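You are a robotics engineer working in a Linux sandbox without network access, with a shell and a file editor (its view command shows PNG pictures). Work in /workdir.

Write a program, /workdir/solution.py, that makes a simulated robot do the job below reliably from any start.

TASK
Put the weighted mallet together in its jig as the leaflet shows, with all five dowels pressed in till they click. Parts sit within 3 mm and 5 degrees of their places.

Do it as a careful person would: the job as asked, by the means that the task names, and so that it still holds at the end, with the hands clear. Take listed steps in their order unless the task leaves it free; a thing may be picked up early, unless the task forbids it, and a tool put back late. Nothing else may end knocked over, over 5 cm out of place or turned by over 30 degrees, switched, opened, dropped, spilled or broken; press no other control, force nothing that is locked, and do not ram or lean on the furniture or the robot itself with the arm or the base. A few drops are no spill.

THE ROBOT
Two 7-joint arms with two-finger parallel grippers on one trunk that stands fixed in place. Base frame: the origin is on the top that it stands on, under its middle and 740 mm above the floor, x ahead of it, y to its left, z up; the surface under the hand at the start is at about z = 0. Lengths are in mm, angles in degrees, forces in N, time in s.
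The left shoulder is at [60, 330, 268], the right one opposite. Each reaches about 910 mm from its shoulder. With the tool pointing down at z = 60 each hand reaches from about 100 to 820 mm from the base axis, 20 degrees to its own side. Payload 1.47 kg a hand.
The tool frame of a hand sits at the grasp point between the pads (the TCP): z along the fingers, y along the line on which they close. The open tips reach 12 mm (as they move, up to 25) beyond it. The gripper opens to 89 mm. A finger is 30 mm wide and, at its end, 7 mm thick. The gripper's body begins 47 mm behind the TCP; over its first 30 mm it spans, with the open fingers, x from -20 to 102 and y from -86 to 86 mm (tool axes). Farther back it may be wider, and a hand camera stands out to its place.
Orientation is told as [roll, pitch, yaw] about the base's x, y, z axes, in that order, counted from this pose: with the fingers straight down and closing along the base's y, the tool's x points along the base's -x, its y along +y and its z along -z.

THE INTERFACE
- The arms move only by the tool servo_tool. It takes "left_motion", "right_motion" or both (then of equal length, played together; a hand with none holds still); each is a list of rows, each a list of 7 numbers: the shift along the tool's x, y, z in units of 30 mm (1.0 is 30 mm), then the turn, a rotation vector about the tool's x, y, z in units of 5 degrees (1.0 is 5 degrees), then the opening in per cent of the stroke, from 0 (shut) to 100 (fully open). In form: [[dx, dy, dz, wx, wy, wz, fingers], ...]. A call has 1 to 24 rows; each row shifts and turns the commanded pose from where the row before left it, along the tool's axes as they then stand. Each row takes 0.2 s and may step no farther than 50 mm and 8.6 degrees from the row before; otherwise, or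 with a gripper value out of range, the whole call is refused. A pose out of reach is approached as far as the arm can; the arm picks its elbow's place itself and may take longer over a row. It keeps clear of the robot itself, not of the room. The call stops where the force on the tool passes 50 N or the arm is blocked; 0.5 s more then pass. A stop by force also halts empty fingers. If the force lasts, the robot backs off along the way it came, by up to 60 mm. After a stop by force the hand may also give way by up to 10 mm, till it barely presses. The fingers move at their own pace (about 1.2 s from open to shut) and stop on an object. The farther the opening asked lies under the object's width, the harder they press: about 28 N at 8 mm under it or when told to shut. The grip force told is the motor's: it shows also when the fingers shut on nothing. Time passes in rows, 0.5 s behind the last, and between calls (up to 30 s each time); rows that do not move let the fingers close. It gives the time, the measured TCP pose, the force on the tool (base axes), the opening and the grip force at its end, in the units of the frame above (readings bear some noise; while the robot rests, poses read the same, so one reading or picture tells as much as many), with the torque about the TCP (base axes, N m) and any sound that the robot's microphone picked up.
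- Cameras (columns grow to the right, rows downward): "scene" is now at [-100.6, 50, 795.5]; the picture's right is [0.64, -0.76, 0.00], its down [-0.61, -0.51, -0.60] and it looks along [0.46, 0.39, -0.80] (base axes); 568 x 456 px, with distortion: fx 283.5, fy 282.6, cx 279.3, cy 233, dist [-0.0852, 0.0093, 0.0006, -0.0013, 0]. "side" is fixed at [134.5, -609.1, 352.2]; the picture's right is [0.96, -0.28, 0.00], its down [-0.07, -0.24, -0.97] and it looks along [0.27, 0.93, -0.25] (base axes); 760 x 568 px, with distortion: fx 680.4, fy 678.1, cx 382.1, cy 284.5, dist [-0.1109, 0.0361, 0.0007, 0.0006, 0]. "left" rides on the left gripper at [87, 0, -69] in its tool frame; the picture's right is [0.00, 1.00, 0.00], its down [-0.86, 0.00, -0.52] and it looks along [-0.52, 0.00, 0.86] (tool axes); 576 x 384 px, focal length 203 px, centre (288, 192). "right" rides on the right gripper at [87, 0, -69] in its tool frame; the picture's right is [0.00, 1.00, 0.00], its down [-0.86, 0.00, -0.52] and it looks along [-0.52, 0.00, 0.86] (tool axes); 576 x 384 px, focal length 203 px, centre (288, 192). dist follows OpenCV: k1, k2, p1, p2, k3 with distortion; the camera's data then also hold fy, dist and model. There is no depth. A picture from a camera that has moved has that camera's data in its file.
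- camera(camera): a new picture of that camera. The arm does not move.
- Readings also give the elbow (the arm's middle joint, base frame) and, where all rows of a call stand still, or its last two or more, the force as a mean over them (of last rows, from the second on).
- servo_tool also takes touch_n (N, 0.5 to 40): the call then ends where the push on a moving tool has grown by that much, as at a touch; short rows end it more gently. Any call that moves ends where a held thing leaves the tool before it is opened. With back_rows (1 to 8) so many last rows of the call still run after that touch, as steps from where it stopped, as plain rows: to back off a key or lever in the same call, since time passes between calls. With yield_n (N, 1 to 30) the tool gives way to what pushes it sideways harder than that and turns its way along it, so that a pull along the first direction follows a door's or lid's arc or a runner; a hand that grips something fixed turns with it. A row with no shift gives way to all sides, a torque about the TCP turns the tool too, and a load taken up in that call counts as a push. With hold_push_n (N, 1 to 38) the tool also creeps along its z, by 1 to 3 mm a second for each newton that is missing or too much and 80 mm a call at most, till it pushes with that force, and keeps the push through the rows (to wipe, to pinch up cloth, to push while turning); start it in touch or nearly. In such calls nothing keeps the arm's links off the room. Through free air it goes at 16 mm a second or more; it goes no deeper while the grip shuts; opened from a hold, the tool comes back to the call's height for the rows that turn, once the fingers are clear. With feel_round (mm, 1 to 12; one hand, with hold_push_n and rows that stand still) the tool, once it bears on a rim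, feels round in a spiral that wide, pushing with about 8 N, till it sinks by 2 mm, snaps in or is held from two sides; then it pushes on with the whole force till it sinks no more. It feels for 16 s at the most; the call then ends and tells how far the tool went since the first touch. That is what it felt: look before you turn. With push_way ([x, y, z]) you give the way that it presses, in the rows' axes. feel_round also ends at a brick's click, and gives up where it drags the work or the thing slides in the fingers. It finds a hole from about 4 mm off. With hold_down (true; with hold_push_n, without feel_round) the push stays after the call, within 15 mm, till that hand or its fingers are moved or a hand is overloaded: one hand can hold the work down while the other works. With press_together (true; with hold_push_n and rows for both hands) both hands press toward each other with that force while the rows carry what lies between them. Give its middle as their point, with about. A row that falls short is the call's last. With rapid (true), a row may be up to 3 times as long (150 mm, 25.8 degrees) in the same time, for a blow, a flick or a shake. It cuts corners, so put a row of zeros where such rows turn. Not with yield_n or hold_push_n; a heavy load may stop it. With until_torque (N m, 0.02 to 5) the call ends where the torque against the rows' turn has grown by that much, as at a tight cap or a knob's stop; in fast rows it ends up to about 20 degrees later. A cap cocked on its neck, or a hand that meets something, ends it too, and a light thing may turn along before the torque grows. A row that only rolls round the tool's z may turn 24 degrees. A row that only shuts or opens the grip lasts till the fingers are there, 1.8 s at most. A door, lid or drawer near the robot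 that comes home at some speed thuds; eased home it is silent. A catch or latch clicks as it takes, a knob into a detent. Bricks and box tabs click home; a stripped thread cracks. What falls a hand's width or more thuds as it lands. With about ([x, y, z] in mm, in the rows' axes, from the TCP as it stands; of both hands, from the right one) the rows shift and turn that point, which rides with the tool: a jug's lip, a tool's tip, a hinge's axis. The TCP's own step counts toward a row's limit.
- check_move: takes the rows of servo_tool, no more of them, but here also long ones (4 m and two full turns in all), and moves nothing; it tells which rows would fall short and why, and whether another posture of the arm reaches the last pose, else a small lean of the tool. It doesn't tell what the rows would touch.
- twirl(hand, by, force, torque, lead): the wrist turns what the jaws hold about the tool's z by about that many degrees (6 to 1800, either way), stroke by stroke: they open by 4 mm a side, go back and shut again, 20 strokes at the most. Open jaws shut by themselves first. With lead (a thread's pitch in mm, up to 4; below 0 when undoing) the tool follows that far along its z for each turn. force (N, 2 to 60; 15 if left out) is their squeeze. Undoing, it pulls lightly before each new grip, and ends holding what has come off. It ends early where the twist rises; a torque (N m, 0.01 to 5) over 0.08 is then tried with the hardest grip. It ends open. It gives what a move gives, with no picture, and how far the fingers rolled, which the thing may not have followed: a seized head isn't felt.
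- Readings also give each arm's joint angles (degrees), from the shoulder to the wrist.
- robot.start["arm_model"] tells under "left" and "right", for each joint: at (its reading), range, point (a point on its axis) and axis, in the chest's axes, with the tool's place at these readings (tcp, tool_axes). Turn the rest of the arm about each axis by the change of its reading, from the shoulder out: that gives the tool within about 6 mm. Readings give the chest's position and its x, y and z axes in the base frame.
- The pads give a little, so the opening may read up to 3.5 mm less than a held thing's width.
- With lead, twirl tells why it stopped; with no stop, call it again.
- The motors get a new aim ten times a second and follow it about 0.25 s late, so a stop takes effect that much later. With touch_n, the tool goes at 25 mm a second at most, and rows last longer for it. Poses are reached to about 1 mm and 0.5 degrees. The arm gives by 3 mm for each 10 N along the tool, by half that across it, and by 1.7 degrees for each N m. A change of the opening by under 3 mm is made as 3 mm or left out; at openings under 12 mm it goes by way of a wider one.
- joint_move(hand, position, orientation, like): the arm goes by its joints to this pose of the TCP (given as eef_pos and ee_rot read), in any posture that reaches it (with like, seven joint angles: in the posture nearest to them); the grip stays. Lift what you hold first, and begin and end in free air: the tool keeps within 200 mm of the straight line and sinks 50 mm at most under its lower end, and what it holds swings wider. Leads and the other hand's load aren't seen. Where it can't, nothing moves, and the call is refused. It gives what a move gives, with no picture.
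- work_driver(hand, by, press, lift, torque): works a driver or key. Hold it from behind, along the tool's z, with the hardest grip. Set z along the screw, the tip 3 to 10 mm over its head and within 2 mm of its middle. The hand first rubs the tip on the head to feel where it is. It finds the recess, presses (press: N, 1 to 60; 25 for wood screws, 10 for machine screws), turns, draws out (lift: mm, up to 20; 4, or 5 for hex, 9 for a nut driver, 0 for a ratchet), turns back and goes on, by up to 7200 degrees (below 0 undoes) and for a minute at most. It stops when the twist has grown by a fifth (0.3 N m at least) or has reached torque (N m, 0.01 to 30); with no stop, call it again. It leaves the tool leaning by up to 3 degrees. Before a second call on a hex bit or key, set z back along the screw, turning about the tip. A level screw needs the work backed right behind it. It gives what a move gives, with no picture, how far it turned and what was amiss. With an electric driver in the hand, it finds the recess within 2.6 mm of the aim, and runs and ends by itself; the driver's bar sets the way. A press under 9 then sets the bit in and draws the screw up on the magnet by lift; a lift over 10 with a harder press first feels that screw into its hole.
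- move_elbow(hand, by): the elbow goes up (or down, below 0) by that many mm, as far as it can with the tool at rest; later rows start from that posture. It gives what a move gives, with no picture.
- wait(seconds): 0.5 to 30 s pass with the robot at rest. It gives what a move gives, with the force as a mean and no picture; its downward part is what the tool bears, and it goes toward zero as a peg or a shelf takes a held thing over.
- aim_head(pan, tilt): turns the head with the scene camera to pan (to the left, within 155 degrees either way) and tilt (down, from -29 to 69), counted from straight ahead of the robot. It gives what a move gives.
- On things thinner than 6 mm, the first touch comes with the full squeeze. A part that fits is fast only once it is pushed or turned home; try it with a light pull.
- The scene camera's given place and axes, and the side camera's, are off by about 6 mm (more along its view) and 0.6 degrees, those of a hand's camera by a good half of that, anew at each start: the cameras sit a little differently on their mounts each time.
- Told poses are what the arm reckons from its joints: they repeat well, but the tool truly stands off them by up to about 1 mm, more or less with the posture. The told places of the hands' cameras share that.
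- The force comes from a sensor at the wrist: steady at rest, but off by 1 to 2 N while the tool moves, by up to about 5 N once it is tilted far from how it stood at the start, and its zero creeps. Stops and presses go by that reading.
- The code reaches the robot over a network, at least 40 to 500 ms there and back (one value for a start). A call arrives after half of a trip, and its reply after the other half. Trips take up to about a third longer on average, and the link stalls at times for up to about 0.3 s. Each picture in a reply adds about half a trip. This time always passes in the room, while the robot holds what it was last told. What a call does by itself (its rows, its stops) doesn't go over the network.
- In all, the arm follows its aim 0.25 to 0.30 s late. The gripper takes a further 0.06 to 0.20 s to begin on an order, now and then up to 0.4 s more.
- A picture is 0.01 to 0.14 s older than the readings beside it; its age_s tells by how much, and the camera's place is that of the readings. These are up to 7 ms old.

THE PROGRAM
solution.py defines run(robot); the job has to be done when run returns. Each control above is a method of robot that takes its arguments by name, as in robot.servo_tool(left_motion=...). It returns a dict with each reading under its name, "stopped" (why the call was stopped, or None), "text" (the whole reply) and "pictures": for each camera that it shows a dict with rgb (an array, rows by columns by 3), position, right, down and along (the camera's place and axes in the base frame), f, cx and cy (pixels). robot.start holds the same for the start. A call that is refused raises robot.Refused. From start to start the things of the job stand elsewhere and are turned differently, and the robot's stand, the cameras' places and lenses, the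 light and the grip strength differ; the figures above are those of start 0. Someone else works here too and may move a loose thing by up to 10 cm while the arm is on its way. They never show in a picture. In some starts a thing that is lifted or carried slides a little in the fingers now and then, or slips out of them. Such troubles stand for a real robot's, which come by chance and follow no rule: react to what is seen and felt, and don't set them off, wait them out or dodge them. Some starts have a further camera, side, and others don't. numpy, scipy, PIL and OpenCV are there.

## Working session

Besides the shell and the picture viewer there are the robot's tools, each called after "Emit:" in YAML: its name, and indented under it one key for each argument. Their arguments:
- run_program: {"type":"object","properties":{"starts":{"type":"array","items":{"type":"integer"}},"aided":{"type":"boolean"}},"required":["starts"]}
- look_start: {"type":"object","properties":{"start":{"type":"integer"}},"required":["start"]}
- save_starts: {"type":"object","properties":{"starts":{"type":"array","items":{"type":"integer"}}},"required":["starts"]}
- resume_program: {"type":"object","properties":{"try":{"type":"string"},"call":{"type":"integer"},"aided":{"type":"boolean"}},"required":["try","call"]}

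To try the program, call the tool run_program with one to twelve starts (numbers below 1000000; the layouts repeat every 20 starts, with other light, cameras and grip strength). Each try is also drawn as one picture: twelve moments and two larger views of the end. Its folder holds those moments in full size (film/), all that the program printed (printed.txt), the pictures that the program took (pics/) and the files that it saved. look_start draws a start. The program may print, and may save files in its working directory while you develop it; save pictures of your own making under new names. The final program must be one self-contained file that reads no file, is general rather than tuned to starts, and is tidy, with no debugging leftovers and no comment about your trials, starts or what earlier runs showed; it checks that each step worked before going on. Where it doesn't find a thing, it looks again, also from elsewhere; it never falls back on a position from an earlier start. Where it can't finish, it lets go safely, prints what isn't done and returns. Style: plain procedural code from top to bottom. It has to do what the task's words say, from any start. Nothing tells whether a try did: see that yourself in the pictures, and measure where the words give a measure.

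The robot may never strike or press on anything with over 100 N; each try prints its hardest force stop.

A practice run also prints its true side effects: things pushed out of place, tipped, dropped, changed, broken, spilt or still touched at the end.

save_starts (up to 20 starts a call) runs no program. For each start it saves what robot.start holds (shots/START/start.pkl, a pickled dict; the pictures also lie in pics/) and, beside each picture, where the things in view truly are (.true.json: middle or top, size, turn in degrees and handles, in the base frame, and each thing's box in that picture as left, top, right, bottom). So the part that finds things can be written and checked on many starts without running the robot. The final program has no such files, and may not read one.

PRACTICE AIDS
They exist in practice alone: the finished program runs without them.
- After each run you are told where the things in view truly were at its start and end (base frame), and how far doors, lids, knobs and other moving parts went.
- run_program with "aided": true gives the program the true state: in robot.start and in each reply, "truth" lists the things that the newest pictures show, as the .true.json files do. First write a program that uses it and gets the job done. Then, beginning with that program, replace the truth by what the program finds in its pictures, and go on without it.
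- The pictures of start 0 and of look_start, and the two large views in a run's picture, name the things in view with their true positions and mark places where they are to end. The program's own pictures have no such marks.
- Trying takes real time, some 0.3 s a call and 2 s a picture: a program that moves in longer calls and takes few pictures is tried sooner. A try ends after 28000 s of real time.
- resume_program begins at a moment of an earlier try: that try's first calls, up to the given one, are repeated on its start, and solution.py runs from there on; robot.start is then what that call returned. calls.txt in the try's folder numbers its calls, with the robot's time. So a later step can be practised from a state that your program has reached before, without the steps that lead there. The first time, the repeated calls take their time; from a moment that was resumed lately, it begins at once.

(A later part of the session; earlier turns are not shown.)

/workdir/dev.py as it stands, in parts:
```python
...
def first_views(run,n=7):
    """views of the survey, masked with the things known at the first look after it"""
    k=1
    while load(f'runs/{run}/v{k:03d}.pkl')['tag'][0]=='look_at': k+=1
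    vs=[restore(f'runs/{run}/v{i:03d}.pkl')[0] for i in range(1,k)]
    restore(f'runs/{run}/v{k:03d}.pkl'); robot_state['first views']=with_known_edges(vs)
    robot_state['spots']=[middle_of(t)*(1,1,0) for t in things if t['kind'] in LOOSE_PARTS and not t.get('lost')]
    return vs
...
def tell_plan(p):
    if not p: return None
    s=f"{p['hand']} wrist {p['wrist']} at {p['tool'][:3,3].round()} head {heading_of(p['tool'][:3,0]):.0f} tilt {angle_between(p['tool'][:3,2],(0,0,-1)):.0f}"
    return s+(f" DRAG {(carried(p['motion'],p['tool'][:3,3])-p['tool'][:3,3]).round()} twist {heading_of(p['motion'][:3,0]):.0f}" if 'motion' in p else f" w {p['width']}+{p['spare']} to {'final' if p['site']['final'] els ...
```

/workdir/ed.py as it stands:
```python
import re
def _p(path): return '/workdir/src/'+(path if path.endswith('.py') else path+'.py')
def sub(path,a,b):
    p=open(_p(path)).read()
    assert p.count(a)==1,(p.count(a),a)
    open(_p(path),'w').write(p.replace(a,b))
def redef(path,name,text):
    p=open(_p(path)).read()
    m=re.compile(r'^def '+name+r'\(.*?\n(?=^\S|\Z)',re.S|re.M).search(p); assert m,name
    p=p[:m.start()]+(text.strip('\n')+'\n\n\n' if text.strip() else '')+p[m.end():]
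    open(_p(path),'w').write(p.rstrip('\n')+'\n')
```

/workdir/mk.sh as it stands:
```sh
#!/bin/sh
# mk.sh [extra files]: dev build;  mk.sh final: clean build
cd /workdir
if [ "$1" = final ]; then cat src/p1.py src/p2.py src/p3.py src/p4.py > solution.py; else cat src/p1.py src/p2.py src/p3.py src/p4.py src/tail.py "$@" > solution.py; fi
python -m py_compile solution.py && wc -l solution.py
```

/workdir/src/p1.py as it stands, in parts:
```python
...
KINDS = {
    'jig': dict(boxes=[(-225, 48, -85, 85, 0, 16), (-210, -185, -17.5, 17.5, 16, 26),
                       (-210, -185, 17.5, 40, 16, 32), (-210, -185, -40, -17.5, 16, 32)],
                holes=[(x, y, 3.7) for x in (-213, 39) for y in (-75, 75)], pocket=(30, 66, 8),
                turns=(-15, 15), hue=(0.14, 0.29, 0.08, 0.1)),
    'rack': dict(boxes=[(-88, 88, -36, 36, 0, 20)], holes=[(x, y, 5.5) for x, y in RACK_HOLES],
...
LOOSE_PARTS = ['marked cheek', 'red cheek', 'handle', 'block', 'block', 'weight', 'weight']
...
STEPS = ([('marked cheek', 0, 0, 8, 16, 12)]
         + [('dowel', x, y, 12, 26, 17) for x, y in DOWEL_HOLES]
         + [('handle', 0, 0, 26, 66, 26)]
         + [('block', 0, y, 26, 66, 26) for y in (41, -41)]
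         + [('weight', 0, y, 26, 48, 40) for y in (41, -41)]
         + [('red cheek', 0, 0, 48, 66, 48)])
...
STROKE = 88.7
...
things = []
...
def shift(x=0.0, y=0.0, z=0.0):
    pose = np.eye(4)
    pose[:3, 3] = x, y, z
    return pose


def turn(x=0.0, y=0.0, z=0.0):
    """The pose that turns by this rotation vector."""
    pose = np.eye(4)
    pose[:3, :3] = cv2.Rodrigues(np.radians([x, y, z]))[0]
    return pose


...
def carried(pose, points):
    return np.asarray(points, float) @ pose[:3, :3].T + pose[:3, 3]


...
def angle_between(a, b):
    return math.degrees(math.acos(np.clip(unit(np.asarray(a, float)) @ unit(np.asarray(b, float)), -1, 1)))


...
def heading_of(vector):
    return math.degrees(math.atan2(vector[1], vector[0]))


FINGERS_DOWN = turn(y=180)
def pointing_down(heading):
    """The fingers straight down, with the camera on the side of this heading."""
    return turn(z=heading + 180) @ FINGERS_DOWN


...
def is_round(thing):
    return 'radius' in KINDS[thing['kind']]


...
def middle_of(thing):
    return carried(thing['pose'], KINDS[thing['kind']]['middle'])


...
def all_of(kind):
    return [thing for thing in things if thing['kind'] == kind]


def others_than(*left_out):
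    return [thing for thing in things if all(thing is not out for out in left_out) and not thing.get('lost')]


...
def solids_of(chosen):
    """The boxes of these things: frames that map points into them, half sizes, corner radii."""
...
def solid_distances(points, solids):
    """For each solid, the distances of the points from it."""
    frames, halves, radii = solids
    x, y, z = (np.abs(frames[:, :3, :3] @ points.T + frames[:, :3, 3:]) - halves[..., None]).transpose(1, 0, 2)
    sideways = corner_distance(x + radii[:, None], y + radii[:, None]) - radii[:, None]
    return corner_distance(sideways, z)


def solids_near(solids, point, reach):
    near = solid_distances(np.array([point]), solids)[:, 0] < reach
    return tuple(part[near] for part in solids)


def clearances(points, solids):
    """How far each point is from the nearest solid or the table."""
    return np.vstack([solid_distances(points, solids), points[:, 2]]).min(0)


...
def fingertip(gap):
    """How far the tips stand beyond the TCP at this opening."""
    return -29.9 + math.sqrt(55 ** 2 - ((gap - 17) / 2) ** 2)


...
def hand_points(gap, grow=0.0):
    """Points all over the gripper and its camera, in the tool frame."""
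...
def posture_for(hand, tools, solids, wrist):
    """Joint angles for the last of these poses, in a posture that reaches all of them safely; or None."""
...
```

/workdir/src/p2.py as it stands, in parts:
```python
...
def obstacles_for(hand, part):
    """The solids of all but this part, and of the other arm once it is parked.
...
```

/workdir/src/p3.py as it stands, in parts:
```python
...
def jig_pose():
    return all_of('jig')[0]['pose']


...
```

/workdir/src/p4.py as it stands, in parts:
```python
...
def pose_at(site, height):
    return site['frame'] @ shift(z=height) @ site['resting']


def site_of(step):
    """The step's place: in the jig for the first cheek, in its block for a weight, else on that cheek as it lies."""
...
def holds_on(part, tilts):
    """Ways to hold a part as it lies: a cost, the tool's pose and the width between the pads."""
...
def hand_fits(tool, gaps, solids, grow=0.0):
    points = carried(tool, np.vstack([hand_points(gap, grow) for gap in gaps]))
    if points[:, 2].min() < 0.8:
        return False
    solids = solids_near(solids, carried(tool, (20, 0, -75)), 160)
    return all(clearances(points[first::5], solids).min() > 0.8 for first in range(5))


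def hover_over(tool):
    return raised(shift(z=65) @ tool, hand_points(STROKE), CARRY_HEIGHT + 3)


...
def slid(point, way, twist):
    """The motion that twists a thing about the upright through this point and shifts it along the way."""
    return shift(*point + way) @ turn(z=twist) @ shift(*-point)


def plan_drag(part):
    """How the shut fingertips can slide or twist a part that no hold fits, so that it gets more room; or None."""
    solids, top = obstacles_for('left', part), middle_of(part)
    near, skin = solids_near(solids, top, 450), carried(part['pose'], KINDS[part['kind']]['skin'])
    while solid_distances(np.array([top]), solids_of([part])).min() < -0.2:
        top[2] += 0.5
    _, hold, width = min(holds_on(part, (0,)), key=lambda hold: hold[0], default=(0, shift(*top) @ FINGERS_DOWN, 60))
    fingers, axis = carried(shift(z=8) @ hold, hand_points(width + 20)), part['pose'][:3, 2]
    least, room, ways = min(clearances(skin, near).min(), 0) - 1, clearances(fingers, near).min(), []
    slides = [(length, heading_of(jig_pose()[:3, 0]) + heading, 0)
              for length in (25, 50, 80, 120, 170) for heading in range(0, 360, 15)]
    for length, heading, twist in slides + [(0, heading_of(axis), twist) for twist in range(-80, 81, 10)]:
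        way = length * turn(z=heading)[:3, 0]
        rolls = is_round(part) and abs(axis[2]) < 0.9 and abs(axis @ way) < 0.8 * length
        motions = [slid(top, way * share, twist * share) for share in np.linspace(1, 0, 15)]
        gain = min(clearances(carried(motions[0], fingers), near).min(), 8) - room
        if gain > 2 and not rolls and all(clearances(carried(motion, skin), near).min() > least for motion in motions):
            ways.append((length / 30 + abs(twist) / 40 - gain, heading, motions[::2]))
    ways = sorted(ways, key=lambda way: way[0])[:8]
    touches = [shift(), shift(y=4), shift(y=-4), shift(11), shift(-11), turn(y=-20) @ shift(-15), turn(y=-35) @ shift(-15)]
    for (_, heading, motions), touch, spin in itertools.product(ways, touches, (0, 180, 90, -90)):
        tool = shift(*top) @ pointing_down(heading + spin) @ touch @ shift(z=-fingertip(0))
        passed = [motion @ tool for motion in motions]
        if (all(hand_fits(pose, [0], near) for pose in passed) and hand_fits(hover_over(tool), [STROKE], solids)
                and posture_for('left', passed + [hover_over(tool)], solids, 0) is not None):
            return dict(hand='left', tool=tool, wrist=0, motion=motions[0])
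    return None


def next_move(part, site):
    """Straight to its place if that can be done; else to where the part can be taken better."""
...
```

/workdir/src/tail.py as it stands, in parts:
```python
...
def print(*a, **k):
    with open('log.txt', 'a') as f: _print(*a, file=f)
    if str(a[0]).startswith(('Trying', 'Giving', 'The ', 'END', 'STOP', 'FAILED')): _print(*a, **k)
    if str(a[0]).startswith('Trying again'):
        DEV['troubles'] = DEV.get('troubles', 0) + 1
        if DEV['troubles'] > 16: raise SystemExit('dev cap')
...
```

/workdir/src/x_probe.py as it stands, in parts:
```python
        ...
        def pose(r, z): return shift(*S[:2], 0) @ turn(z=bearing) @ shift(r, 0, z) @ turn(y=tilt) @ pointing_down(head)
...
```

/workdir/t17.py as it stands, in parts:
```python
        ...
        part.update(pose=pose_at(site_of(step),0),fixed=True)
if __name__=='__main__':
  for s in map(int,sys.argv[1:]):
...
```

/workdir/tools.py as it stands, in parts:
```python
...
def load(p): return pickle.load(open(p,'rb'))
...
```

```bash
cd /workdir && cat > /tmp/t1.py <<'EOF'
exec(open('dev.py').read())
first_views('032_start815')
for t in things: print(t['kind'], t['pose'][:3,3].round(), round(heading_of(t['pose'][:3,0])))
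part=all_of('marked cheek')[0]
part.update(failed=[],refused=[],doubted=[],lost=False)
part['pose']=shift(191,446)@turn(z=90)
site=site_of(STEPS[0])
t0=time.time()
try: print(tell_plan(next_move(part,site)))
except Trouble as e: print(e)
print(time.time()-t0)
solids=obstacles_for('left',part)
for cost,tool,w in sorted(holds_on(part,(0,12,-12,25,-25,40,-40)),key=lambda h:h[0]):
    if tool[2,3]>-2 and abs(tool[2,3]-holds_on(part,(0,))[0][1][2,3])>99: continue
    f=hand_fits(tool,[w+5],solids)
    if f:
        h=hover_over(tool)
        print(round(cost,1),tool[:3,3].round(),round(heading_of(tool[:3,0])),round(angle_between(tool[:3,2],(0,0,-1))),'hover',hand_fits(h,[STROKE],solids,8),[posture_for('left',[tool,h],solids,k) is not None for k in (0,1,-1)],[posture_for('left',[tool,h],solids_of(all_of('trunk')),k) is not None for k in (0,1,-1)])
EOF
python /tmp/t1.py | head -90
```

```text
trunk [0. 0. 0.] 0
column [ 60. 330.   0.] 0
column [  60. -330.    0.] 0
jig [414. 100.   0.] 0
rack [330. -61.   0.] 0
dowel [258. -39.   4.] 0
dowel [294. -83.   4.] 0
dowel [330. -39.   4.] 0
dowel [366. -82.   4.] 0
dowel [402. -38.   4.] 0
wall [  0. 491.   0.] 0
leaflet [526. 112.   0.] 1
leaflet [ 530. -623.    0.] 0
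marked cheek [233. 378.   0.] 89
red cheek [386. 368.   0.] 171
handle [403. 249.   0.] 1
block [ 286. -202.    0.] 82
block [ 399. -154.    0.] 34
weight [ 179. -201.    0.] 0
weight [ 149. -105.    0.] 0
there is no way to take hold of the marked cheek
10.165638446807861
```

```bash
cd /workdir && python - <<'EOF'
from PIL import Image
import numpy as np
W=Image.new('RGB',(576*2,384*2))
for i,n in enumerate(['042','053','056','059']):
    a=np.asarray(Image.open(f'runs/036_start2015/pics/{n}_left.png').convert('RGB'))/255.
    W.paste(Image.fromarray((a**0.6*255).astype('uint8')),(576*(i%2),384*(i//2)))
W.save('/tmp/a.png')
EOF
for n in 042 053 056 059; do python -c "
import json;d=json.load(open('runs/036_start2015/pics/${n}_left.json'));print({k:d[k] for k in d if k in('position','along')})"; done
```

```text
{'position': [330.7, 378.3, 152.3], 'along': [-0.6585, 0.0062, -0.7525]}
{'position': [362.0, 376.9, 166.2], 'along': [-0.5189, 0.0091, -0.8548]}
{'position': [362.0, 376.9, 166.2], 'along': [-0.519, 0.0091, -0.8547]}
{'position': [362.0, 376.9, 166.2], 'along': [-0.519, 0.0091, -0.8548]}
```

View /tmp/a.png

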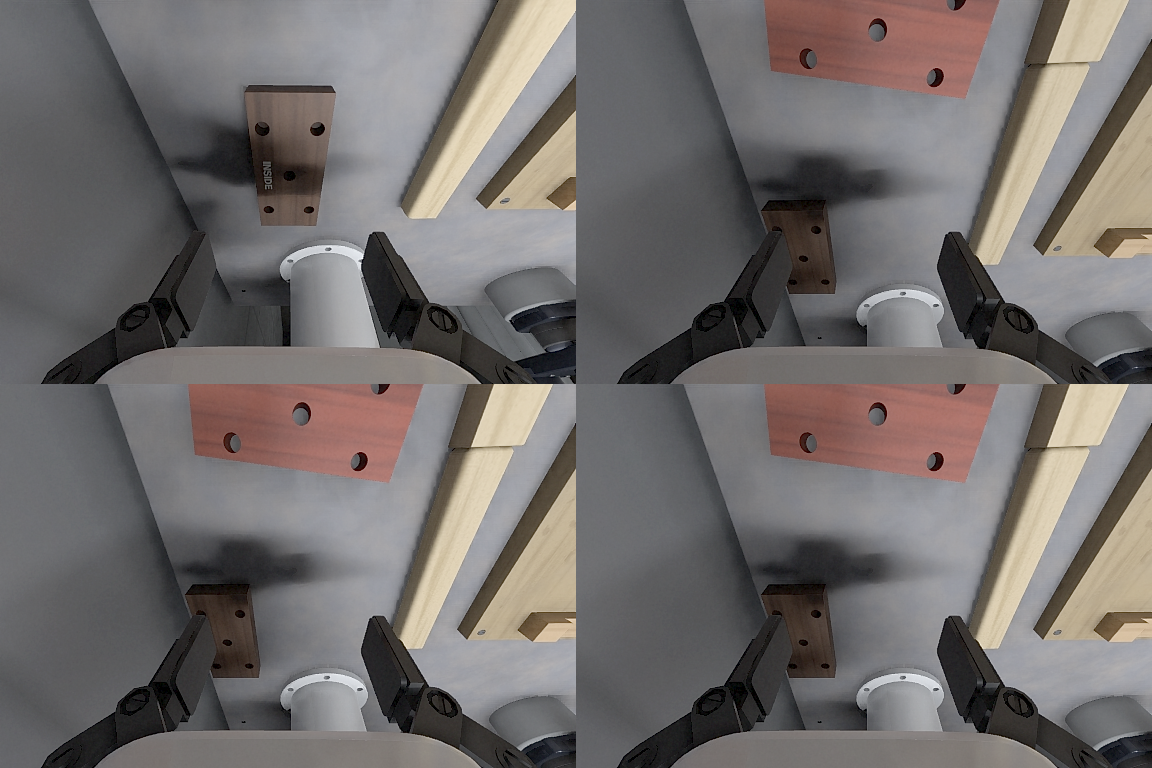

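```bash
cd /workdir && cat > /tmp/t2.py <<'EOF'
exec(open('dev.py').read())
first_views('032_start815')
part=all_of('marked cheek')[0]
part.update(failed=[],refused=[],doubted=[],lost=False)
part['pose']=shift(191,446)@turn(z=90)
solids, top = obstacles_for('left', part), middle_of(part)
near, skin = solids_near(solids, top, 450), carried(part['pose'], KINDS[part['kind']]['skin'])
while solid_distances(np.array([top]), solids_of([part])).min() < -0.2:
    top[2] += 0.5
_, hold, width = min(holds_on(part, (0,)), key=lambda hold: hold[0], default=(0, shift(*top) @ FINGERS_DOWN, 60))
fingers, axis = carried(shift(z=8) @ hold, hand_points(width + 20)), part['pose'][:3, 2]
least, room, ways = min(clearances(skin, near).min(), 0) - 1, clearances(fingers, near).min(), []
print(least, room, hold[:3,3], heading_of(hold[:3,0]))
slides = [(length, heading_of(jig_pose()[:3, 0]) + heading, 0) for length in (25, 50, 80, 120, 170) for heading in range(0, 360, 15)]
for length, heading, twist in slides + [(0, heading_of(axis), twist) for twist in range(-80, 81, 10)]:
    way = length * turn(z=heading)[:3, 0]
    motions = [slid(top, way * share, twist * share) for share in np.linspace(1, 0, 15)]
    gain = min(clearances(carried(motions[0], fingers), near).min(), 8) - room
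    if gain > 2 and all(clearances(carried(motion, skin), near).min() > least for motion in motions):
        ways.append((length / 30 + abs(twist) / 40 - gain, heading, motions[::2],length,twist))
ways = sorted(ways, key=lambda way: way[0])[:8]
print([(round(w[0],1),round(w[1]),w[3],w[4]) for w in ways])
touches = [shift(), shift(y=4), shift(y=-4), shift(11), shift(-11), turn(y=-20) @ shift(-15), turn(y=-35) @ shift(-15)]
for (_, heading, motions,l,tw), (i,touch), spin in itertools.product(ways[:3], enumerate(touches), (0, 180, 90, -90)):
    tool = shift(*top) @ pointing_down(heading + spin) @ touch @ shift(z=-fingertip(0))
    passed = [motion @ tool for motion in motions]
    a=all(hand_fits(pose, [0], near) for pose in passed)
    if a: print(round(heading),l,i,spin,'zaxis',tool[:3,2].round(2),'hover',hand_fits(hover_over(tool), [STROKE], solids), [posture_for('left', passed + [hover_over(tool)], solids, k) is not None for k in (0,1,-1)],[posture_for('left', passed + [hover_over(tool)], solids_of(all_of('trunk')), k) is not None for k in (0,1,-1)])
EOF
python /tmp/t2.py
```

```text
-1.0 -36.486346049053736 [191.         446.          24.13675146] -3.508354649267438e-15
[(np.float64(-42.8), 270, 50, 0), (np.float64(-42.8), 285, 50, 0), (np.float64(-41.8), 270, 80, 0), (np.float64(-41.8), 285, 80, 0), (np.float64(-41.8), 300, 80, 0), (np.float64(-41.8), 315, 80, 0), (np.float64(-41.5), 300, 50, 0), (np.float64(-40.5), 270, 120, 0)]
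270 50 0 0 zaxis [-0.  0. -1.] hover True [False, False, False] [False, True, False]
270 50 1 0 zaxis [-0.  0. -1.] hover True [False, False, False] [False, True, False]
270 50 2 0 zaxis [-0.  0. -1.] hover True [False, False, False] [False, True, True]
270 50 3 0 zaxis [-0.  0. -1.] hover True [False, False, False] [False, True, False]
270 50 5 0 zaxis [-0.    0.34 -0.94] hover True [False, True, False] [False, True, False]
270 50 6 0 zaxis [-0.    0.57 -0.82] hover True [False, True, False] [False, True, False]
285 50 3 0 zaxis [-0.  0. -1.] hover True [False, False, False] [False, True, False]
285 50 5 0 zaxis [-0.09  0.33 -0.94] hover True [False, True, False] [False, True, False]
285 50 6 0 zaxis [-0.15  0.55 -0.82] hover True [False, True, False] [False, True, False]
270 80 0 0 zaxis [-0.  0. -1.] hover True [False, False, False] [False, True, False]
270 80 1 0 zaxis [-0.  0. -1.] hover True [False, False, False] [False, True, False]
270 80 2 0 zaxis [-0.  0. -1.] hover True [False, False, False] [False, True, False]
270 80 3 0 zaxis [-0.  0. -1.] hover True [False, False, False] [False, True, False]
270 80 5 0 zaxis [-0.    0.34 -0.94] hover True [False, True, False] [False, True, False]
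270 80 6 0 zaxis [-0.    0.57 -0.82] hover True [False, True, False] [False, True, False]
```

```bash
cd /workdir && cat > /tmp/e2.py <<'EOF'
from ed import *
sub('p4', '''        if (all(hand_fits(pose, [0], near) for pose in passed) and hand_fits(hover_over(tool), [STROKE], solids)
                and posture_for('left', passed + [hover_over(tool)], solids, 0) is not None):
            return dict(hand='left', tool=tool, wrist=0, motion=motions[0])
''', '''        if all(hand_fits(pose, [0], near) for pose in passed) and hand_fits(hover_over(tool), [STROKE], solids):
            for wrist in (0, 1, -1):
                if posture_for('left', passed + [hover_over(tool)], solids, wrist) is not None:
                    return dict(hand='left', tool=tool, wrist=wrist, motion=motions[0])
''')
EOF
PYTHONPATH=. python /tmp/e2.py
ls -d runs/032_* runs/034_* | tr '\n' ' '
cat > mc.py <<'EOF'
exec(open('dev.py').read())
import glob, copy
runs={}
for r in sorted(glob.glob('runs/03[24]_start*')): runs[int(r.split('start')[1])%20]=r[5:]
half,N,seed=int(sys.argv[1]),int(sys.argv[2]),int(sys.argv[3])
rng=np.random.default_rng(seed+half)
def setup(run,part_index):
    first_views(run)
    part=things[part_index]
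    step=[s for s in STEPS if s[0]==part['kind']][0]
    for s in STEPS[:STEPS.index(step)]:
        t=[t for t in all_of(s[0]) if not t.get('fixed')][0]
        t.update(pose=pose_at(site_of(s),0),fixed=True)
    part.update(failed=[],refused=[],doubted=[],lost=False)
    return part,site_of(step)
def attempt(part,site):
    story=[]
    for k in range(4):
        try: p=next_move(part,site)
        except Trouble: return False,story
        story.append(tell_plan(p))
        if 'motion' not in p: return True,story
        part['pose']=p['motion']@part['pose']
    return False,story
if __name__=='__main__':
  for lay in sorted(runs)[half::2]:
    first_views(runs[lay])
    idx=[i for i,t in enumerate(things) if t['kind'] in LOOSE_PARTS]
    for i in idx:
        part,site=setup(runs[lay],i); p0=part['pose'].copy()
        sol=solids_of(others_than(part)); big=solids_of(all_of('wall')+all_of('column')+all_of('leaflet')+all_of('trunk'))
        n=0;tot=0
        for _ in range(N):
            a=rng.uniform(0,360); L=rng.uniform(50,100)
            part.update(pose=shift(*L*turn(z=a)[:3,0])@p0,failed=[],refused=[],doubted=[],lost=False)
            skin=carried(part['pose'],KINDS[part['kind']]['skin'])
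            d=solid_distances(skin,sol).min(); D=solid_distances(skin,big).min()
            if d<5: continue
            tot+=1
            if D>70 and d>15: continue
            n+=1; pose=part['pose'].copy(); t0=time.time()
            ok,story=attempt(part,site)
            print('OK  ' if ok else 'FAIL',lay,i,part['kind'],pose[:2,3].round(1).tolist(),round(heading_of(pose[:3,0]),1),f'd {d:.0f} D {D:.0f} t {time.time()-t0:.0f}',story if (len(story)>1 or not ok) else '',flush=True)
        print('TOT',lay,i,tot,flush=True)
EOF
(timeout 3000 python mc.py 0 12 100 > /tmp/mc0.txt 2>&1 &) ; (timeout 3000 python mc.py 1 12 100 > /tmp/mc1.txt 2>&1 &) ; sleep 540; cat /tmp/mc?.txt | cut -c1-4 | sort | uniq -c; tail -qn1 /tmp/mc?.txt; grep -h FAIL /tmp/mc?.txt | cut -c1-200
```

```text
runs/032_start710 runs/032_start731 runs/032_start752 runs/032_start773 runs/032_start794 runs/032_start815 runs/032_start836 runs/032_start857 runs/032_start878 runs/032_start899 runs/034_start1000 runs/034_start1021 runs/034_start1042 runs/034_start1063 runs/034_start1084 runs/034_start1105 runs/034_start1126 runs/034_start1147 runs/034_start1168 runs/034_start1189       6 FAIL
    341 OK  
    105 TOT 
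OK   16 13 marked cheek [244.7, 457.6] 73.0 d 35 D 35 t 5 
FAIL 15 13 marked cheek [270.8, 446.4] 89.4 d 14 D 14 t 15 ['left wrist 1 at [272. 452.  46.] head -105 tilt 20 DRAG [-13. -48.   0.] twist 0']
FAIL 0 14 red cheek [529.8, 548.1] 96.4 d 56 D 56 t 6 []
FAIL 10 13 marked cheek [104.9, 452.7] 46.2 d 18 D 18 t 6 []
FAIL 10 14 red cheek [372.5, 472.0] 82.1 d 27 D 27 t 23 ['left wrist 0 at [372. 461.  42.] head -90 tilt 0 DRAG [ -0. -25.   0.] twist 0']
FAIL 13 13 marked cheek [183.9, 411.1] 7.9 d 11 D 11 t 7 []
FAIL 13 14 red cheek [375.9, 425.8] 107.2 d 17 D 17 t 22 ['left wrist 0 at [376. 415.  42.] head -90 tilt 0 DRAG [ -0. -25.   0.] twist 0']
FAIL 15 13 marked cheek [270.8, 446.4] 89.4 d 14 D 14 t 15 ['left wrist 1 at [272. 452.  46.] head -105 tilt 20 DRAG [-13. -48.   0.] twist 0']
```

```bash
cd /workdir && while pgrep -f "mc.py" >/dev/null; do sleep 5; done; cat /tmp/mc?.txt | cut -c1-4 | sort | uniq -c; grep -h TOT /tmp/mc?.txt | awk '{s+=$4} END {print s}'; grep -h FAIL /tmp/mc?.txt | cut -c1-200; grep -h "OK.*DRAG" /tmp/mc?.txt | cut -c1-250
```

```text
      6 FAIL
    464 OK  
    140 TOT 
1079
FAIL 0 14 red cheek [529.8, 548.1] 96.4 d 56 D 56 t 6 []
FAIL 10 13 marked cheek [104.9, 452.7] 46.2 d 18 D 18 t 6 []
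FAIL 10 14 red cheek [372.5, 472.0] 82.1 d 27 D 27 t 23 ['left wrist 0 at [372. 461.  42.] head -90 tilt 0 DRAG [ -0. -25.   0.] twist 0']
FAIL 13 13 marked cheek [183.9, 411.1] 7.9 d 11 D 11 t 7 []
FAIL 13 14 red cheek [375.9, 425.8] 107.2 d 17 D 17 t 22 ['left wrist 0 at [376. 415.  42.] head -90 tilt 0 DRAG [ -0. -25.   0.] twist 0']
FAIL 15 13 marked cheek [270.8, 446.4] 89.4 d 14 D 14 t 15 ['left wrist 1 at [272. 452.  46.] head -105 tilt 20 DRAG [-13. -48.   0.] twist 0']
OK   0 13 marked cheek [153.0, 574.7] 112.0 d 14 D 14 t 5 ['left wrist 0 at [150. 564.  42.] head -105 tilt 0 DRAG [ -6. -24.   0.] twist 0', 'left wrist 0 at [108. 535.  29.] head 22 tilt 10 w 58.0+12 to final release 4 stance 0']
OK   2 14 red cheek [380.0, 669.8] 63.2 d 15 D 15 t 6 ['left wrist 0 at [377. 667.  42.] head -45 tilt 0 DRAG [-18. -18.   0.] twist 0', 'left wrist 0 at [381. 642.  24.] head -27 tilt 0 w 58.0+12 to final release 0 stance 0']
OK   6 15 handle [150.7, 427.0] 90.0 d 11 D 11 t 7 ['left wrist 0 at [152. 334.  51.] head 30 tilt 35 DRAG [43. 25.  0.] twist 0', 'left wrist -1 at [194. 387.  34.] head 90 tilt 10 w 32.0+12 to final release 0 stance 0']
OK   10 13 marked cheek [119.7, 431.0] 46.2 d 16 D 16 t 9 ['left wrist 0 at [121. 431.  47.] head -0 tilt 35 DRAG [50. -0.  0.] twist 0', 'left wrist 1 at [170. 430.  29.] head -44 tilt 10 w 58.0+12 to final release 4 stance 0']
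OK   10 14 red cheek [364.0, 487.7] 82.1 d 11 D 11 t 9 ['left wrist 0 at [365. 493.  46.] head -105 tilt 20 DRAG [-13. -48.   0.] twist 0', 'left wrist 0 at [352. 439.  26.] head -8 tilt 10 w 58.0+12 to final release 0 stance 0']
OK   10 14 red cheek [360.6, 486.4] 82.1 d 13 D 13 t 7 ['left wrist 0 at [363. 491.  46.] head -120 tilt 20 DRAG [-25. -43.   0.] twist 0', 'left wrist 0 at [378. 437.  24.] head -8 tilt 0 w 58.0+12 to final release 0 stance 0']
OK   10 14 red cheek [383.0, 453.6] 82.1 d 46 D 46 t 11 ['left wrist 0 at [383. 454.  42.] head -90 tilt 0 DRAG [0. 0. 0.] twist -30', 'left wrist 0 at [400. 440.  24.] head 142 tilt 0 w 58.0+12 to final release 0 stance 0']
OK   10 14 red cheek [433.0, 488.3] 82.1 d 11 D 11 t 16 ['left wrist 1 at [432. 487.  47.] head -120 tilt 35 DRAG [-25. -43.   0.] twist 0', 'left wrist 0 at [432. 442.  28.] head -8 tilt 25 w 58.0+11 to [338. 290.   0.] release 0 stance 0']
OK   10 15 handle [491.6, 354.5] -6.1 d 7 D 18 t 6 ['left wrist 0 at [398. 365.  46.] head -135 tilt 0 DRAG [-18. -18.   0.] twist 0', 'left wrist 0 at [386. 346.  32.] head -6 tilt 0 w 32.0+12 to final release 0 stance 0']
OK   16 13 marked cheek [175.5, 460.2] 73.0 d 33 D 33 t 11 ['left wrist 1 at [173. 465.  46.] head -60 tilt 20 DRAG [-22. -13.   0.] twist 0', 'left wrist 0 at [156. 447.  28.] head -17 tilt 25 w 58.0+11 to [355. 150.  16.] release 0 stance 0']
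OK   16 13 marked cheek [198.2, 481.8] 73.0 d 11 D 11 t 9 ['left wrist 0 at [199. 481.  47.] head -45 tilt 35 DRAG [-35. -35.   0.] twist 0', 'left wrist 0 at [165. 446.  28.] head -17 tilt 25 w 58.0+11 to [355. 150.  16.] release 0 stance 0']
OK   16 13 marked cheek [249.5, 479.7] 73.0 d 13 D 13 t 10 ['left wrist 0 at [251. 478.  47.] head -45 tilt 35 DRAG [-35. -35.   0.] twist 0', 'left wrist 0 at [215. 444.  29.] head -17 tilt 10 w 58.0+12 to final release 4 stance 0']
OK   16 13 marked cheek [215.9, 466.3] 73.0 d 27 D 27 t 10 ['left wrist 1 at [212. 470.  46.] head -45 tilt 20 DRAG [-18. -18.   0.] twist 0', 'left wrist 0 at [240. 436.  29.] head -17 tilt 10 w 58.0+12 to final release 4 stance 0']
OK   15 13 marked cheek [178.0, 426.5] 89.4 d 17 D 17 t 10 ['left wrist 1 at [176. 432.  46.] head -75 tilt 20 DRAG [ 13. -48.   0.] twist 0', 'left wrist 0 at [235. 378.  29.] head -1 tilt 10 w 58.0+12 to final release 4 stance 0']
OK   15 13 marked cheek [279.8, 438.7] 89.4 d 18 D 22 t 5 ['left wrist 1 at [283. 444.  46.] head -120 tilt 20 DRAG [-25. -43.   0.] twist 0', 'left wrist 0 at [277. 395.  27.] head -1 tilt 0 w 58.0+12 to final release 4 stance 0']
```

```bash
cd /workdir && cat > /tmp/t3.py <<'EOF'
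import sys; sys.argv=['x','0','1','1']
__name__='x'
exec(open('mc.py').read())
cases=[(0,14,529.8,548.1,96.4),(10,13,104.9,452.7,46.2),(10,14,372.5,447.0,82.1),(13,13,183.9,411.1,7.9),(13,14,375.9,400.8,107.2),(15,13,257.8,398.4,89.4)]
for lay,i,x,y,h in cases:
    part,site=setup(runs[lay],i); part['pose']=shift(x,y)@turn(z=h)
    print('==',lay,part['kind'],x,y,h,'wall',all_of('wall')[0]['pose'][1,3].round(),'leaflet',all_of('leaflet')[0]['pose'][:2,3].round(),round(heading_of(all_of('leaflet')[0]['pose'][:3,1]))-90)
    solids=obstacles_for('left',part); out=[]
    for cost,tool,w in sorted(holds_on(part,(0,12,-12,25,-25,40,-40)),key=lambda h:h[0]):
        if hand_fits(tool,[w+5],solids):
            hv=hover_over(tool)
            out.append((hand_fits(hv,[STROKE],solids,8),hand_fits(hv,[STROKE],solids,0),any(posture_for('left',[tool,hv],solids,k) is not None for k in (0,1,-1)),any(posture_for('left',[tool,hv],solids_of(all_of('trunk')),k) is not None for k in (0,1,-1))))
    import collections; print(collections.Counter(out))
    _, hold, width = min(holds_on(part, (0,)), key=lambda hold: hold[0])
    print('room',clearances(carried(shift(z=8) @ hold, hand_points(width + 20)),solids).min())
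EOF
python /tmp/t3.py
```

```text
== 0 red cheek 529.8 548.1 96.4 wall 640.0 leaflet [574. 185.] -3
Counter({(False, True, True, True): 156, (False, False, True, True): 72, (True, True, True, True): 24, (False, True, False, True): 12, (True, True, False, True): 8, (False, False, False, False): 8})
room 9.927908282524982
== 10 marked cheek 104.9 452.7 46.2 wall 537.0 leaflet [562. 232.] 5
Counter({(False, False, False, True): 12, (False, False, False, False): 2, (False, False, True, True): 2})
room 1.8563295085331575
== 10 red cheek 372.5 447.0 82.1 wall 537.0 leaflet [562. 232.] 5
Counter({(False, True, True, True): 112, (False, False, True, True): 64, (False, False, False, False): 64, (True, True, True, True): 23, (False, False, False, True): 8, (False, True, False, False): 8})
room 7.529666165285107
== 13 marked cheek 183.9 411.1 7.9 wall 490.0 leaflet [522.  78.] 0
Counter({(False, False, True, True): 59, (False, False, False, True): 20, (True, True, False, True): 16, (False, True, False, True): 14, (False, True, True, True): 10, (True, True, True, True): 3, (True, True, False, False): 1})
room 16.26831255683321
== 13 red cheek 375.9 400.8 107.2 wall 490.0 leaflet [522.  78.] 0
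Counter({(False, False, False, True): 73, (False, True, False, True): 48, (False, True, True, True): 24, (True, True, True, True): 24, (True, True, False, True): 24, (True, True, False, False): 16, (False, False, True, True): 15})
room 7.508645913966291
== 15 marked cheek 257.8 398.4 89.4 wall 491.0 leaflet [526. 112.] 1
Counter({(False, True, True, True): 104, (False, True, False, False): 64, (False, True, False, True): 64})
room 10.961018470596287
```

```bash
cd /workdir && cat > /tmp/e3.py <<'EOF'
from ed import *
redef('p4', 'plan_drag', '''def room_round(hold, width, solids):
    """A measure of the room that the hand has round this hold, and above it."""
    fingers = clearances(carried(shift(z=8) @ hold, hand_points(width + 20)), solids).min()
    above = clearances(carried(hover_over(hold), hand_points(STROKE)), solids).min()
    return min(fingers, 8) + min(above, 45) / 4


def plan_drag(part):
    """How the shut fingertips can slide or twist a part that no hold fits, so that it gets more room; or None."""
    solids, top, axis = obstacles_for('left', part), middle_of(part), part['pose'][:3, 2]
    near, skin = solids_near(solids, top, 450), carried(part['pose'], KINDS[part['kind']]['skin'])
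    while solid_distances(np.array([top]), solids_of([part])).min() < -0.2:
        top[2] += 0.5
    _, hold, width = min(holds_on(part, (0,)), key=lambda hold: hold[0], default=(0, shift(*top) @ FINGERS_DOWN, 60))
    least, room, ways = min(clearances(skin, near).min(), 0) - 1, room_round(hold, width, near), []
    slides = [(length, heading_of(jig_pose()[:3, 0]) + heading, 0)
              for length in (25, 50, 80, 120, 170) for heading in range(0, 360, 15)]
    for length, heading, twist in slides + [(0, heading_of(axis), twist) for twist in range(-80, 81, 10)]:
        way = length * turn(z=heading)[:3, 0]
        rolls = is_round(part) and abs(axis[2]) < 0.9 and abs(axis @ way) < 0.8 * length
        motions = [slid(top, way * share, twist * share) for share in np.linspace(1, 0, 15)]
        gain = room_round(motions[0] @ hold, width, near) - room
        if gain > 2 and not rolls and all(clearances(carried(motion, skin), near).min() > least for motion in motions):
            ways.append((length / 30 + abs(twist) / 40 - gain, heading, motions[::2]))
    ways = sorted(ways, key=lambda way: way[0])[:8]
    touches = [shift(), shift(y=4), shift(y=-4), shift(11), shift(-11), turn(y=-20) @ shift(-15), turn(y=-35) @ shift(-15)]
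    for (_, heading, motions), touch, spin in itertools.product(ways, touches, (0, 180, 90, -90)):
        tool = shift(*top) @ pointing_down(heading + spin) @ touch @ shift(z=-fingertip(0))
        passed = [motion @ tool for motion in motions]
        if all(hand_fits(pose, [0], near) for pose in passed) and hand_fits(hover_over(tool), [STROKE], solids):
            for wrist in (0, 1, -1):
                if posture_for('left', passed + [hover_over(tool)], solids, wrist) is not None:
                    return dict(hand='left', tool=tool, wrist=wrist, motion=motions[0])
    return None
''')
EOF
PYTHONPATH=. python /tmp/e3.py
cat > /tmp/t4.py <<'EOF'
import sys; H=int(sys.argv[1]); sys.argv=['x','0','1','1']
__name__='x'
exec(open('mc.py').read())
import re
cases=[(15,13,191,446,90)]
for l in open('/tmp/mc0.txt').readlines()+open('/tmp/mc1.txt').readlines():
    if 'FAIL' in l or 'DRAG' in l:
        m=re.match(r'\S+\s+(\d+) (\d+) [a-z ]+ \[(\S+), (\S+)\] (\S+)',l); cases.append((int(m[1]),int(m[2]),float(m[3]),float(m[4]),float(m[5])))
for lay,i,x,y,h in cases[H::2]:
    part,site=setup(runs[lay],i); part['pose']=shift(x,y)@turn(z=h); t0=time.time()
    ok,story=attempt(part,site)
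    print('OK  ' if ok else 'FAIL',lay,part['kind'],x,y,h,f't {time.time()-t0:.0f}',[s[5:] for s in story],flush=True)
EOF
python /tmp/t4.py 0 > /tmp/o0.txt & python /tmp/t4.py 1 > /tmp/o1.txt; wait; cat /tmp/o?.txt | cut -c1-260
```

```text
OK   15 marked cheek 191 446 90 t 10 ['wrist 1 at [189. 452.  46.] head -75 tilt 20 DRAG [  32. -116.    0.] twist 0', 'wrist 0 at [245. 330.  29.] head -0 tilt 10 w 58.0+12 to final release 4 stance 0']
OK   0 red cheek 529.8 548.1 96.4 t 9 ['wrist 0 at [530. 548.  42.] head -120 tilt 0 DRAG [-25. -44.   0.] twist 0', 'wrist 0 at [505. 505.  24.] head 6 tilt 0 w 58.0+12 to final release 0 stance 0']
OK   6 handle 150.7 427.0 90.0 t 7 ['wrist 0 at [152. 332.  51.] head -15 tilt 35 DRAG [ 31. 116.   0.] twist 0', 'wrist 0 at [181. 478.  34.] head 90 tilt 10 w 32.0+12 to final release 0 stance 0']
FAIL 10 marked cheek 104.9 452.7 46.2 t 5 []
OK   10 red cheek 360.6 486.4 82.1 t 8 ['wrist 0 at [361. 492.  46.] head -90 tilt 20 DRAG [ -0. -80.   0.] twist 0', 'wrist 0 at [360. 406.  24.] head -8 tilt 0 w 58.0+12 to final release 0 stance 0']
OK   10 red cheek 433.0 488.3 82.1 t 7 ['wrist 0 at [433. 494.  46.] head -90 tilt 20 DRAG [ -0. -80.   0.] twist 0', 'wrist 0 at [433. 408.  24.] head -8 tilt 0 w 58.0+12 to final release 0 stance 0']
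OK   10 handle 491.6 354.5 -6.1 t 8 ['wrist 0 at [398. 365.  46.] head -135 tilt 0 DRAG [-18. -18.   0.] twist 0', 'wrist 0 at [386. 346.  32.] head -6 tilt 0 w 32.0+12 to final release 0 stance 0']
OK   16 marked cheek 198.2 481.8 73.0 t 10 ['wrist 1 at [197. 487.  46.] head -75 tilt 20 DRAG [ 21. -77.   0.] twist 0', 'wrist 0 at [240. 398.  29.] head -17 tilt 10 w 58.0+12 to final release 4 stance 0']
OK   16 marked cheek 215.9 466.3 73.0 t 11 ['wrist 1 at [216. 472.  46.] head -90 tilt 20 DRAG [  0. -80.   0.] twist 0', 'wrist 0 at [237. 380.  29.] head -17 tilt 10 w 58.0+12 to final release 4 stance 0']
OK   13 red cheek 375.9 425.8 107.2 t 11 ['wrist 0 at [370. 416.  42.] head -120 tilt 0 DRAG [-40. -69.   0.] twist 0', 'wrist 0 at [336. 357.  24.] head 17 tilt 0 w 58.0+12 to final release 0 stance 0']
OK   15 marked cheek 178.0 426.5 89.4 t 9 ['wrist 1 at [176. 432.  46.] head -75 tilt 20 DRAG [ 21. -77.   0.] twist 0', 'wrist 0 at [243. 349.  29.] head -1 tilt 10 w 58.0+12 to final release 4 stance 0']
OK   0 marked cheek 153.0 574.7 112.0 t 9 ['wrist 1 at [151. 580.  46.] head -75 tilt 20 DRAG [ 21. -77.   0.] twist 0', 'wrist 0 at [194. 506.  27.] head 22 tilt 0 w 58.0+12 to final release 4 stance 0']
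OK   2 red cheek 380.0 669.8 63.2 t 6 ['wrist 0 at [380. 670.  42.] head -120 tilt 0 DRAG [-40. -69.   0.] twist 0', 'wrist 0 at [340. 601.  24.] head -27 tilt 0 w 58.0+12 to final release 0 stance 0']
OK   10 marked cheek 119.7 431.0 46.2 t 8 ['wrist 0 at [121. 431.  47.] head -0 tilt 35 DRAG [80. -0.  0.] twist 0', 'wrist 1 at [200. 430.  29.] head -44 tilt 10 w 58.0+12 to final release 4 stance 0']
OK   10 red cheek 364.0 487.7 82.1 t 9 ['wrist 0 at [364. 493.  46.] head -90 tilt 20 DRAG [ -0. -80.   0.] twist 0', 'wrist 0 at [364. 408.  24.] head -8 tilt 0 w 58.0+12 to final release 0 stance 0']
OK   10 red cheek 383.0 453.6 82.1 t 11 ['wrist 0 at [383. 454.  42.] head -90 tilt 0 DRAG [ -0. -50.   0.] twist 0', 'wrist 0 at [383. 404.  24.] head -8 tilt 0 w 58.0+12 to final release 0 stance 0']
OK   10 red cheek 372.5 472.0 82.1 t 7 ['wrist 0 at [367. 462.  42.] head -120 tilt 0 DRAG [-40. -69.   0.] twist 0', 'wrist 0 at [332. 403.  24.] head -8 tilt 0 w 58.0+12 to final release 0 stance 0']
OK   16 marked cheek 175.5 460.2 73.0 t 12 ['wrist 1 at [173. 465.  46.] head -60 tilt 20 DRAG [ 40. -69.   0.] twist 0', 'wrist 0 at [237. 384.  29.] head -17 tilt 10 w 58.0+12 to final release 4 stance 0']
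OK   16 marked cheek 249.5 479.7 73.0 t 12 ['wrist 1 at [251. 485.  46.] head -105 tilt 20 DRAG [-21. -77.   0.] twist 0', 'wrist 0 at [230. 402.  29.] head -17 tilt 10 w 58.0+12 to final release 4 stance 0']
OK   13 marked cheek 183.9 411.1 7.9 t 13 ['wrist 0 at [185. 410.  47.] head -30 tilt 35 DRAG [ 69. -40.   0.] twist 0', 'wrist 1 at [253. 370.  29.] head -82 tilt 10 w 58.0+12 to final release 4 stance 0']
OK   15 marked cheek 270.8 446.4 89.4 t 10 ['wrist 1 at [272. 452.  46.] head -105 tilt 20 DRAG [ -30. -116.    0.] twist 0', 'wrist 0 at [241. 330.  29.] head -1 tilt 10 w 58.0+12 to final release 4 stance 0']
OK   15 marked cheek 279.8 438.7 89.4 t 6 ['wrist 0 at [280. 444.  46.] head -90 tilt 20 DRAG [  0. -80.   0.] twist 0', 'wrist 0 at [280. 359.  27.] head -1 tilt 0 w 58.0+12 to final release 4 stance 0']
```

```bash
cd /workdir && sed -i 's|return min(fingers, 8) + min(above, 45) / 4|return min(fingers, 8) + min(above, 24) / 3|' src/p4.py && (python /tmp/t4.py 0 > /tmp/o0.txt & python /tmp/t4.py 1 > /tmp/o1.txt; wait); cat /tmp/o?.txt | cut -c1-250; cat src/x_drag2.py | head -40
```

```text
OK   15 marked cheek 191 446 90 t 11 ['wrist 1 at [191. 452.  46.] head -90 tilt 20 DRAG [  0. -80.   0.] twist 0', 'wrist 0 at [235. 366.  29.] head -0 tilt 10 w 58.0+12 to final release 4 stance 0']
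OK   0 red cheek 529.8 548.1 96.4 t 6 ['wrist 0 at [530. 548.  42.] head -120 tilt 0 DRAG [-12. -22.   0.] twist 0', 'wrist 0 at [517. 526.  24.] head 6 tilt 0 w 58.0+12 to final release 0 stance 0']
OK   6 handle 150.7 427.0 90.0 t 6 ['wrist 0 at [152. 332.  51.] head -30 tilt 35 DRAG [40. 69.  0.] twist 0', 'wrist 1 at [191. 408.  32.] head -90 tilt 0 w 32.0+12 to final release 0 stance 0']
FAIL 10 marked cheek 104.9 452.7 46.2 t 5 []
OK   10 red cheek 360.6 486.4 82.1 t 7 ['wrist 0 at [363. 491.  46.] head -120 tilt 20 DRAG [-40. -69.   0.] twist 0', 'wrist 0 at [320. 417.  24.] head -8 tilt 0 w 58.0+12 to final release 0 stance 0']
OK   10 red cheek 433.0 488.3 82.1 t 6 ['wrist 1 at [432. 487.  47.] head -120 tilt 35 DRAG [-40. -69.   0.] twist 0', 'wrist 0 at [393. 419.  24.] head -8 tilt 0 w 58.0+12 to final release 0 stance 0']
OK   10 handle 491.6 354.5 -6.1 t 6 ['wrist 0 at [398. 365.  46.] head -135 tilt 0 DRAG [-18. -18.   0.] twist 0', 'wrist 0 at [386. 346.  32.] head -6 tilt 0 w 32.0+12 to final release 0 stance 0']
OK   16 marked cheek 198.2 481.8 73.0 t 12 ['wrist 1 at [198. 488.  46.] head -90 tilt 20 DRAG [  0. -80.   0.] twist 0', 'wrist 0 at [240. 389.  29.] head -17 tilt 10 w 58.0+12 to final release 4 stance 0']
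OK   16 marked cheek 215.9 466.3 73.0 t 13 ['wrist 0 at [217. 465.  47.] head -30 tilt 35 DRAG [-25. -43.   0.] twist 0', 'wrist 0 at [233. 410.  29.] head -17 tilt 10 w 58.0+12 to final release 4 stance 0']
OK   13 red cheek 375.9 425.8 107.2 t 13 ['wrist 0 at [373. 415.  42.] head -105 tilt 0 DRAG [-13. -48.   0.] twist 0', 'wrist 0 at [363. 378.  24.] head 17 tilt 0 w 58.0+12 to final release 0 stance 0']
OK   15 marked cheek 178.0 426.5 89.4 t 10 ['wrist 1 at [176. 432.  46.] head -75 tilt 20 DRAG [ 13. -48.   0.] twist 0', 'wrist 0 at [235. 378.  29.] head -1 tilt 10 w 58.0+12 to final release 4 stance 0']
OK   0 marked cheek 153.0 574.7 112.0 t 7 ['wrist 1 at [153. 580.  46.] head -90 tilt 20 DRAG [  0. -50.   0.] twist 0', 'wrist 0 at [153. 525.  27.] head 22 tilt 0 w 58.0+12 to final release 4 stance 0']
OK   2 red cheek 380.0 669.8 63.2 t 6 ['wrist 0 at [380. 670.  42.] head -90 tilt 0 DRAG [-0. -0.  0.] twist -60', 'wrist 0 at [380. 670.  24.] head -87 tilt 0 w 58.0+12 to final release 0 stance 0']
OK   10 marked cheek 119.7 431.0 46.2 t 7 ['wrist 0 at [121. 431.  47.] head -0 tilt 35 DRAG [80. -0.  0.] twist 0', 'wrist 1 at [200. 430.  29.] head -44 tilt 10 w 58.0+12 to final release 4 stance 0']
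OK   10 red cheek 364.0 487.7 82.1 t 8 ['wrist 0 at [366. 493.  46.] head -105 tilt 20 DRAG [-21. -77.   0.] twist 0', 'wrist 0 at [343. 411.  24.] head -8 tilt 0 w 58.0+12 to final release 0 stance 0']
OK   10 red cheek 383.0 453.6 82.1 t 13 ['wrist 0 at [383. 454.  42.] head -90 tilt 0 DRAG [ 0. -0.  0.] twist -60', 'wrist 0 at [383. 454.  24.] head -68 tilt 0 w 58.0+12 to final release 0 stance 0']
OK   10 red cheek 372.5 472.0 82.1 t 8 ['wrist 0 at [370. 461.  42.] head -105 tilt 0 DRAG [-13. -48.   0.] twist 0', 'wrist 0 at [359. 424.  24.] head -8 tilt 0 w 58.0+12 to final release 0 stance 0']
OK   16 marked cheek 175.5 460.2 73.0 t 11 ['wrist 1 at [174. 466.  46.] head -75 tilt 20 DRAG [ 13. -48.   0.] twist 0', 'wrist 0 at [231. 399.  29.] head -17 tilt 10 w 58.0+12 to final release 4 stance 0']
OK   16 marked cheek 249.5 479.7 73.0 t 11 ['wrist 1 at [249. 485.  46.] head -90 tilt 20 DRAG [  0. -50.   0.] twist 0', 'wrist 0 at [250. 430.  27.] head -17 tilt 0 w 58.0+12 to final release 4 stance 0']
OK   13 marked cheek 183.9 411.1 7.9 t 15 ['wrist 1 at [184. 417.  46.] head -90 tilt 20 DRAG [25. -0.  0.] twist 0', 'wrist 1 at [212. 389.  29.] head 98 tilt 10 w 58.0+12 to final release 4 stance 0']
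OK   15 marked cheek 270.8 446.4 89.4 t 10 ['wrist 1 at [272. 452.  46.] head -105 tilt 20 DRAG [-20. -77.   0.] twist 0', 'wrist 0 at [252. 369.  29.] head -1 tilt 10 w 58.0+12 to final release 4 stance 0']
OK   15 marked cheek 279.8 438.7 89.4 t 6 ['wrist 1 at [283. 444.  46.] head -120 tilt 20 DRAG [-40. -70.   0.] twist 0', 'wrist 0 at [241. 369.  29.] head -1 tilt 10 w 58.0+12 to final release 4 stance 0']

# ======== dev only: force the drag
_next_move = next_move
def next_move(part, site):
    if part['kind'] in ('block', 'weight', 'marked cheek') and not part.get('dragged'):
        r = {'block': (32, 37), 'weight': (14, 14), 'marked cheek': (62, 40)}[part['kind']]
        if part['kind'] == 'marked cheek': r = (KINDS['marked cheek']['boxes'][0][3] + 3, KINDS['marked cheek']['boxes'][0][1] + 3)
        ghost = dict(kind='wall', pose=part['pose'] @ shift(0, 0, 0), boxes=[(-40, 40, r[0], r[0] + 13, 0, 12), (r[1], r[1] + 13, -40, 40, 0, 12)])
        things.append(ghost)
        try: plan = plan_drag(part)
        finally: things[:] = [t for t in things if t is not ghost]
        if plan: return plan
        part['dragged'] = True; print('The drag has no plan')
    return _next_move(part, site)
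def after_drag(r, part, *a): part['dragged'] = True
wrap('drag', after_drag)
```

```bash
cd /workdir && ./mk.sh
```

```text
1845 solution.py
```

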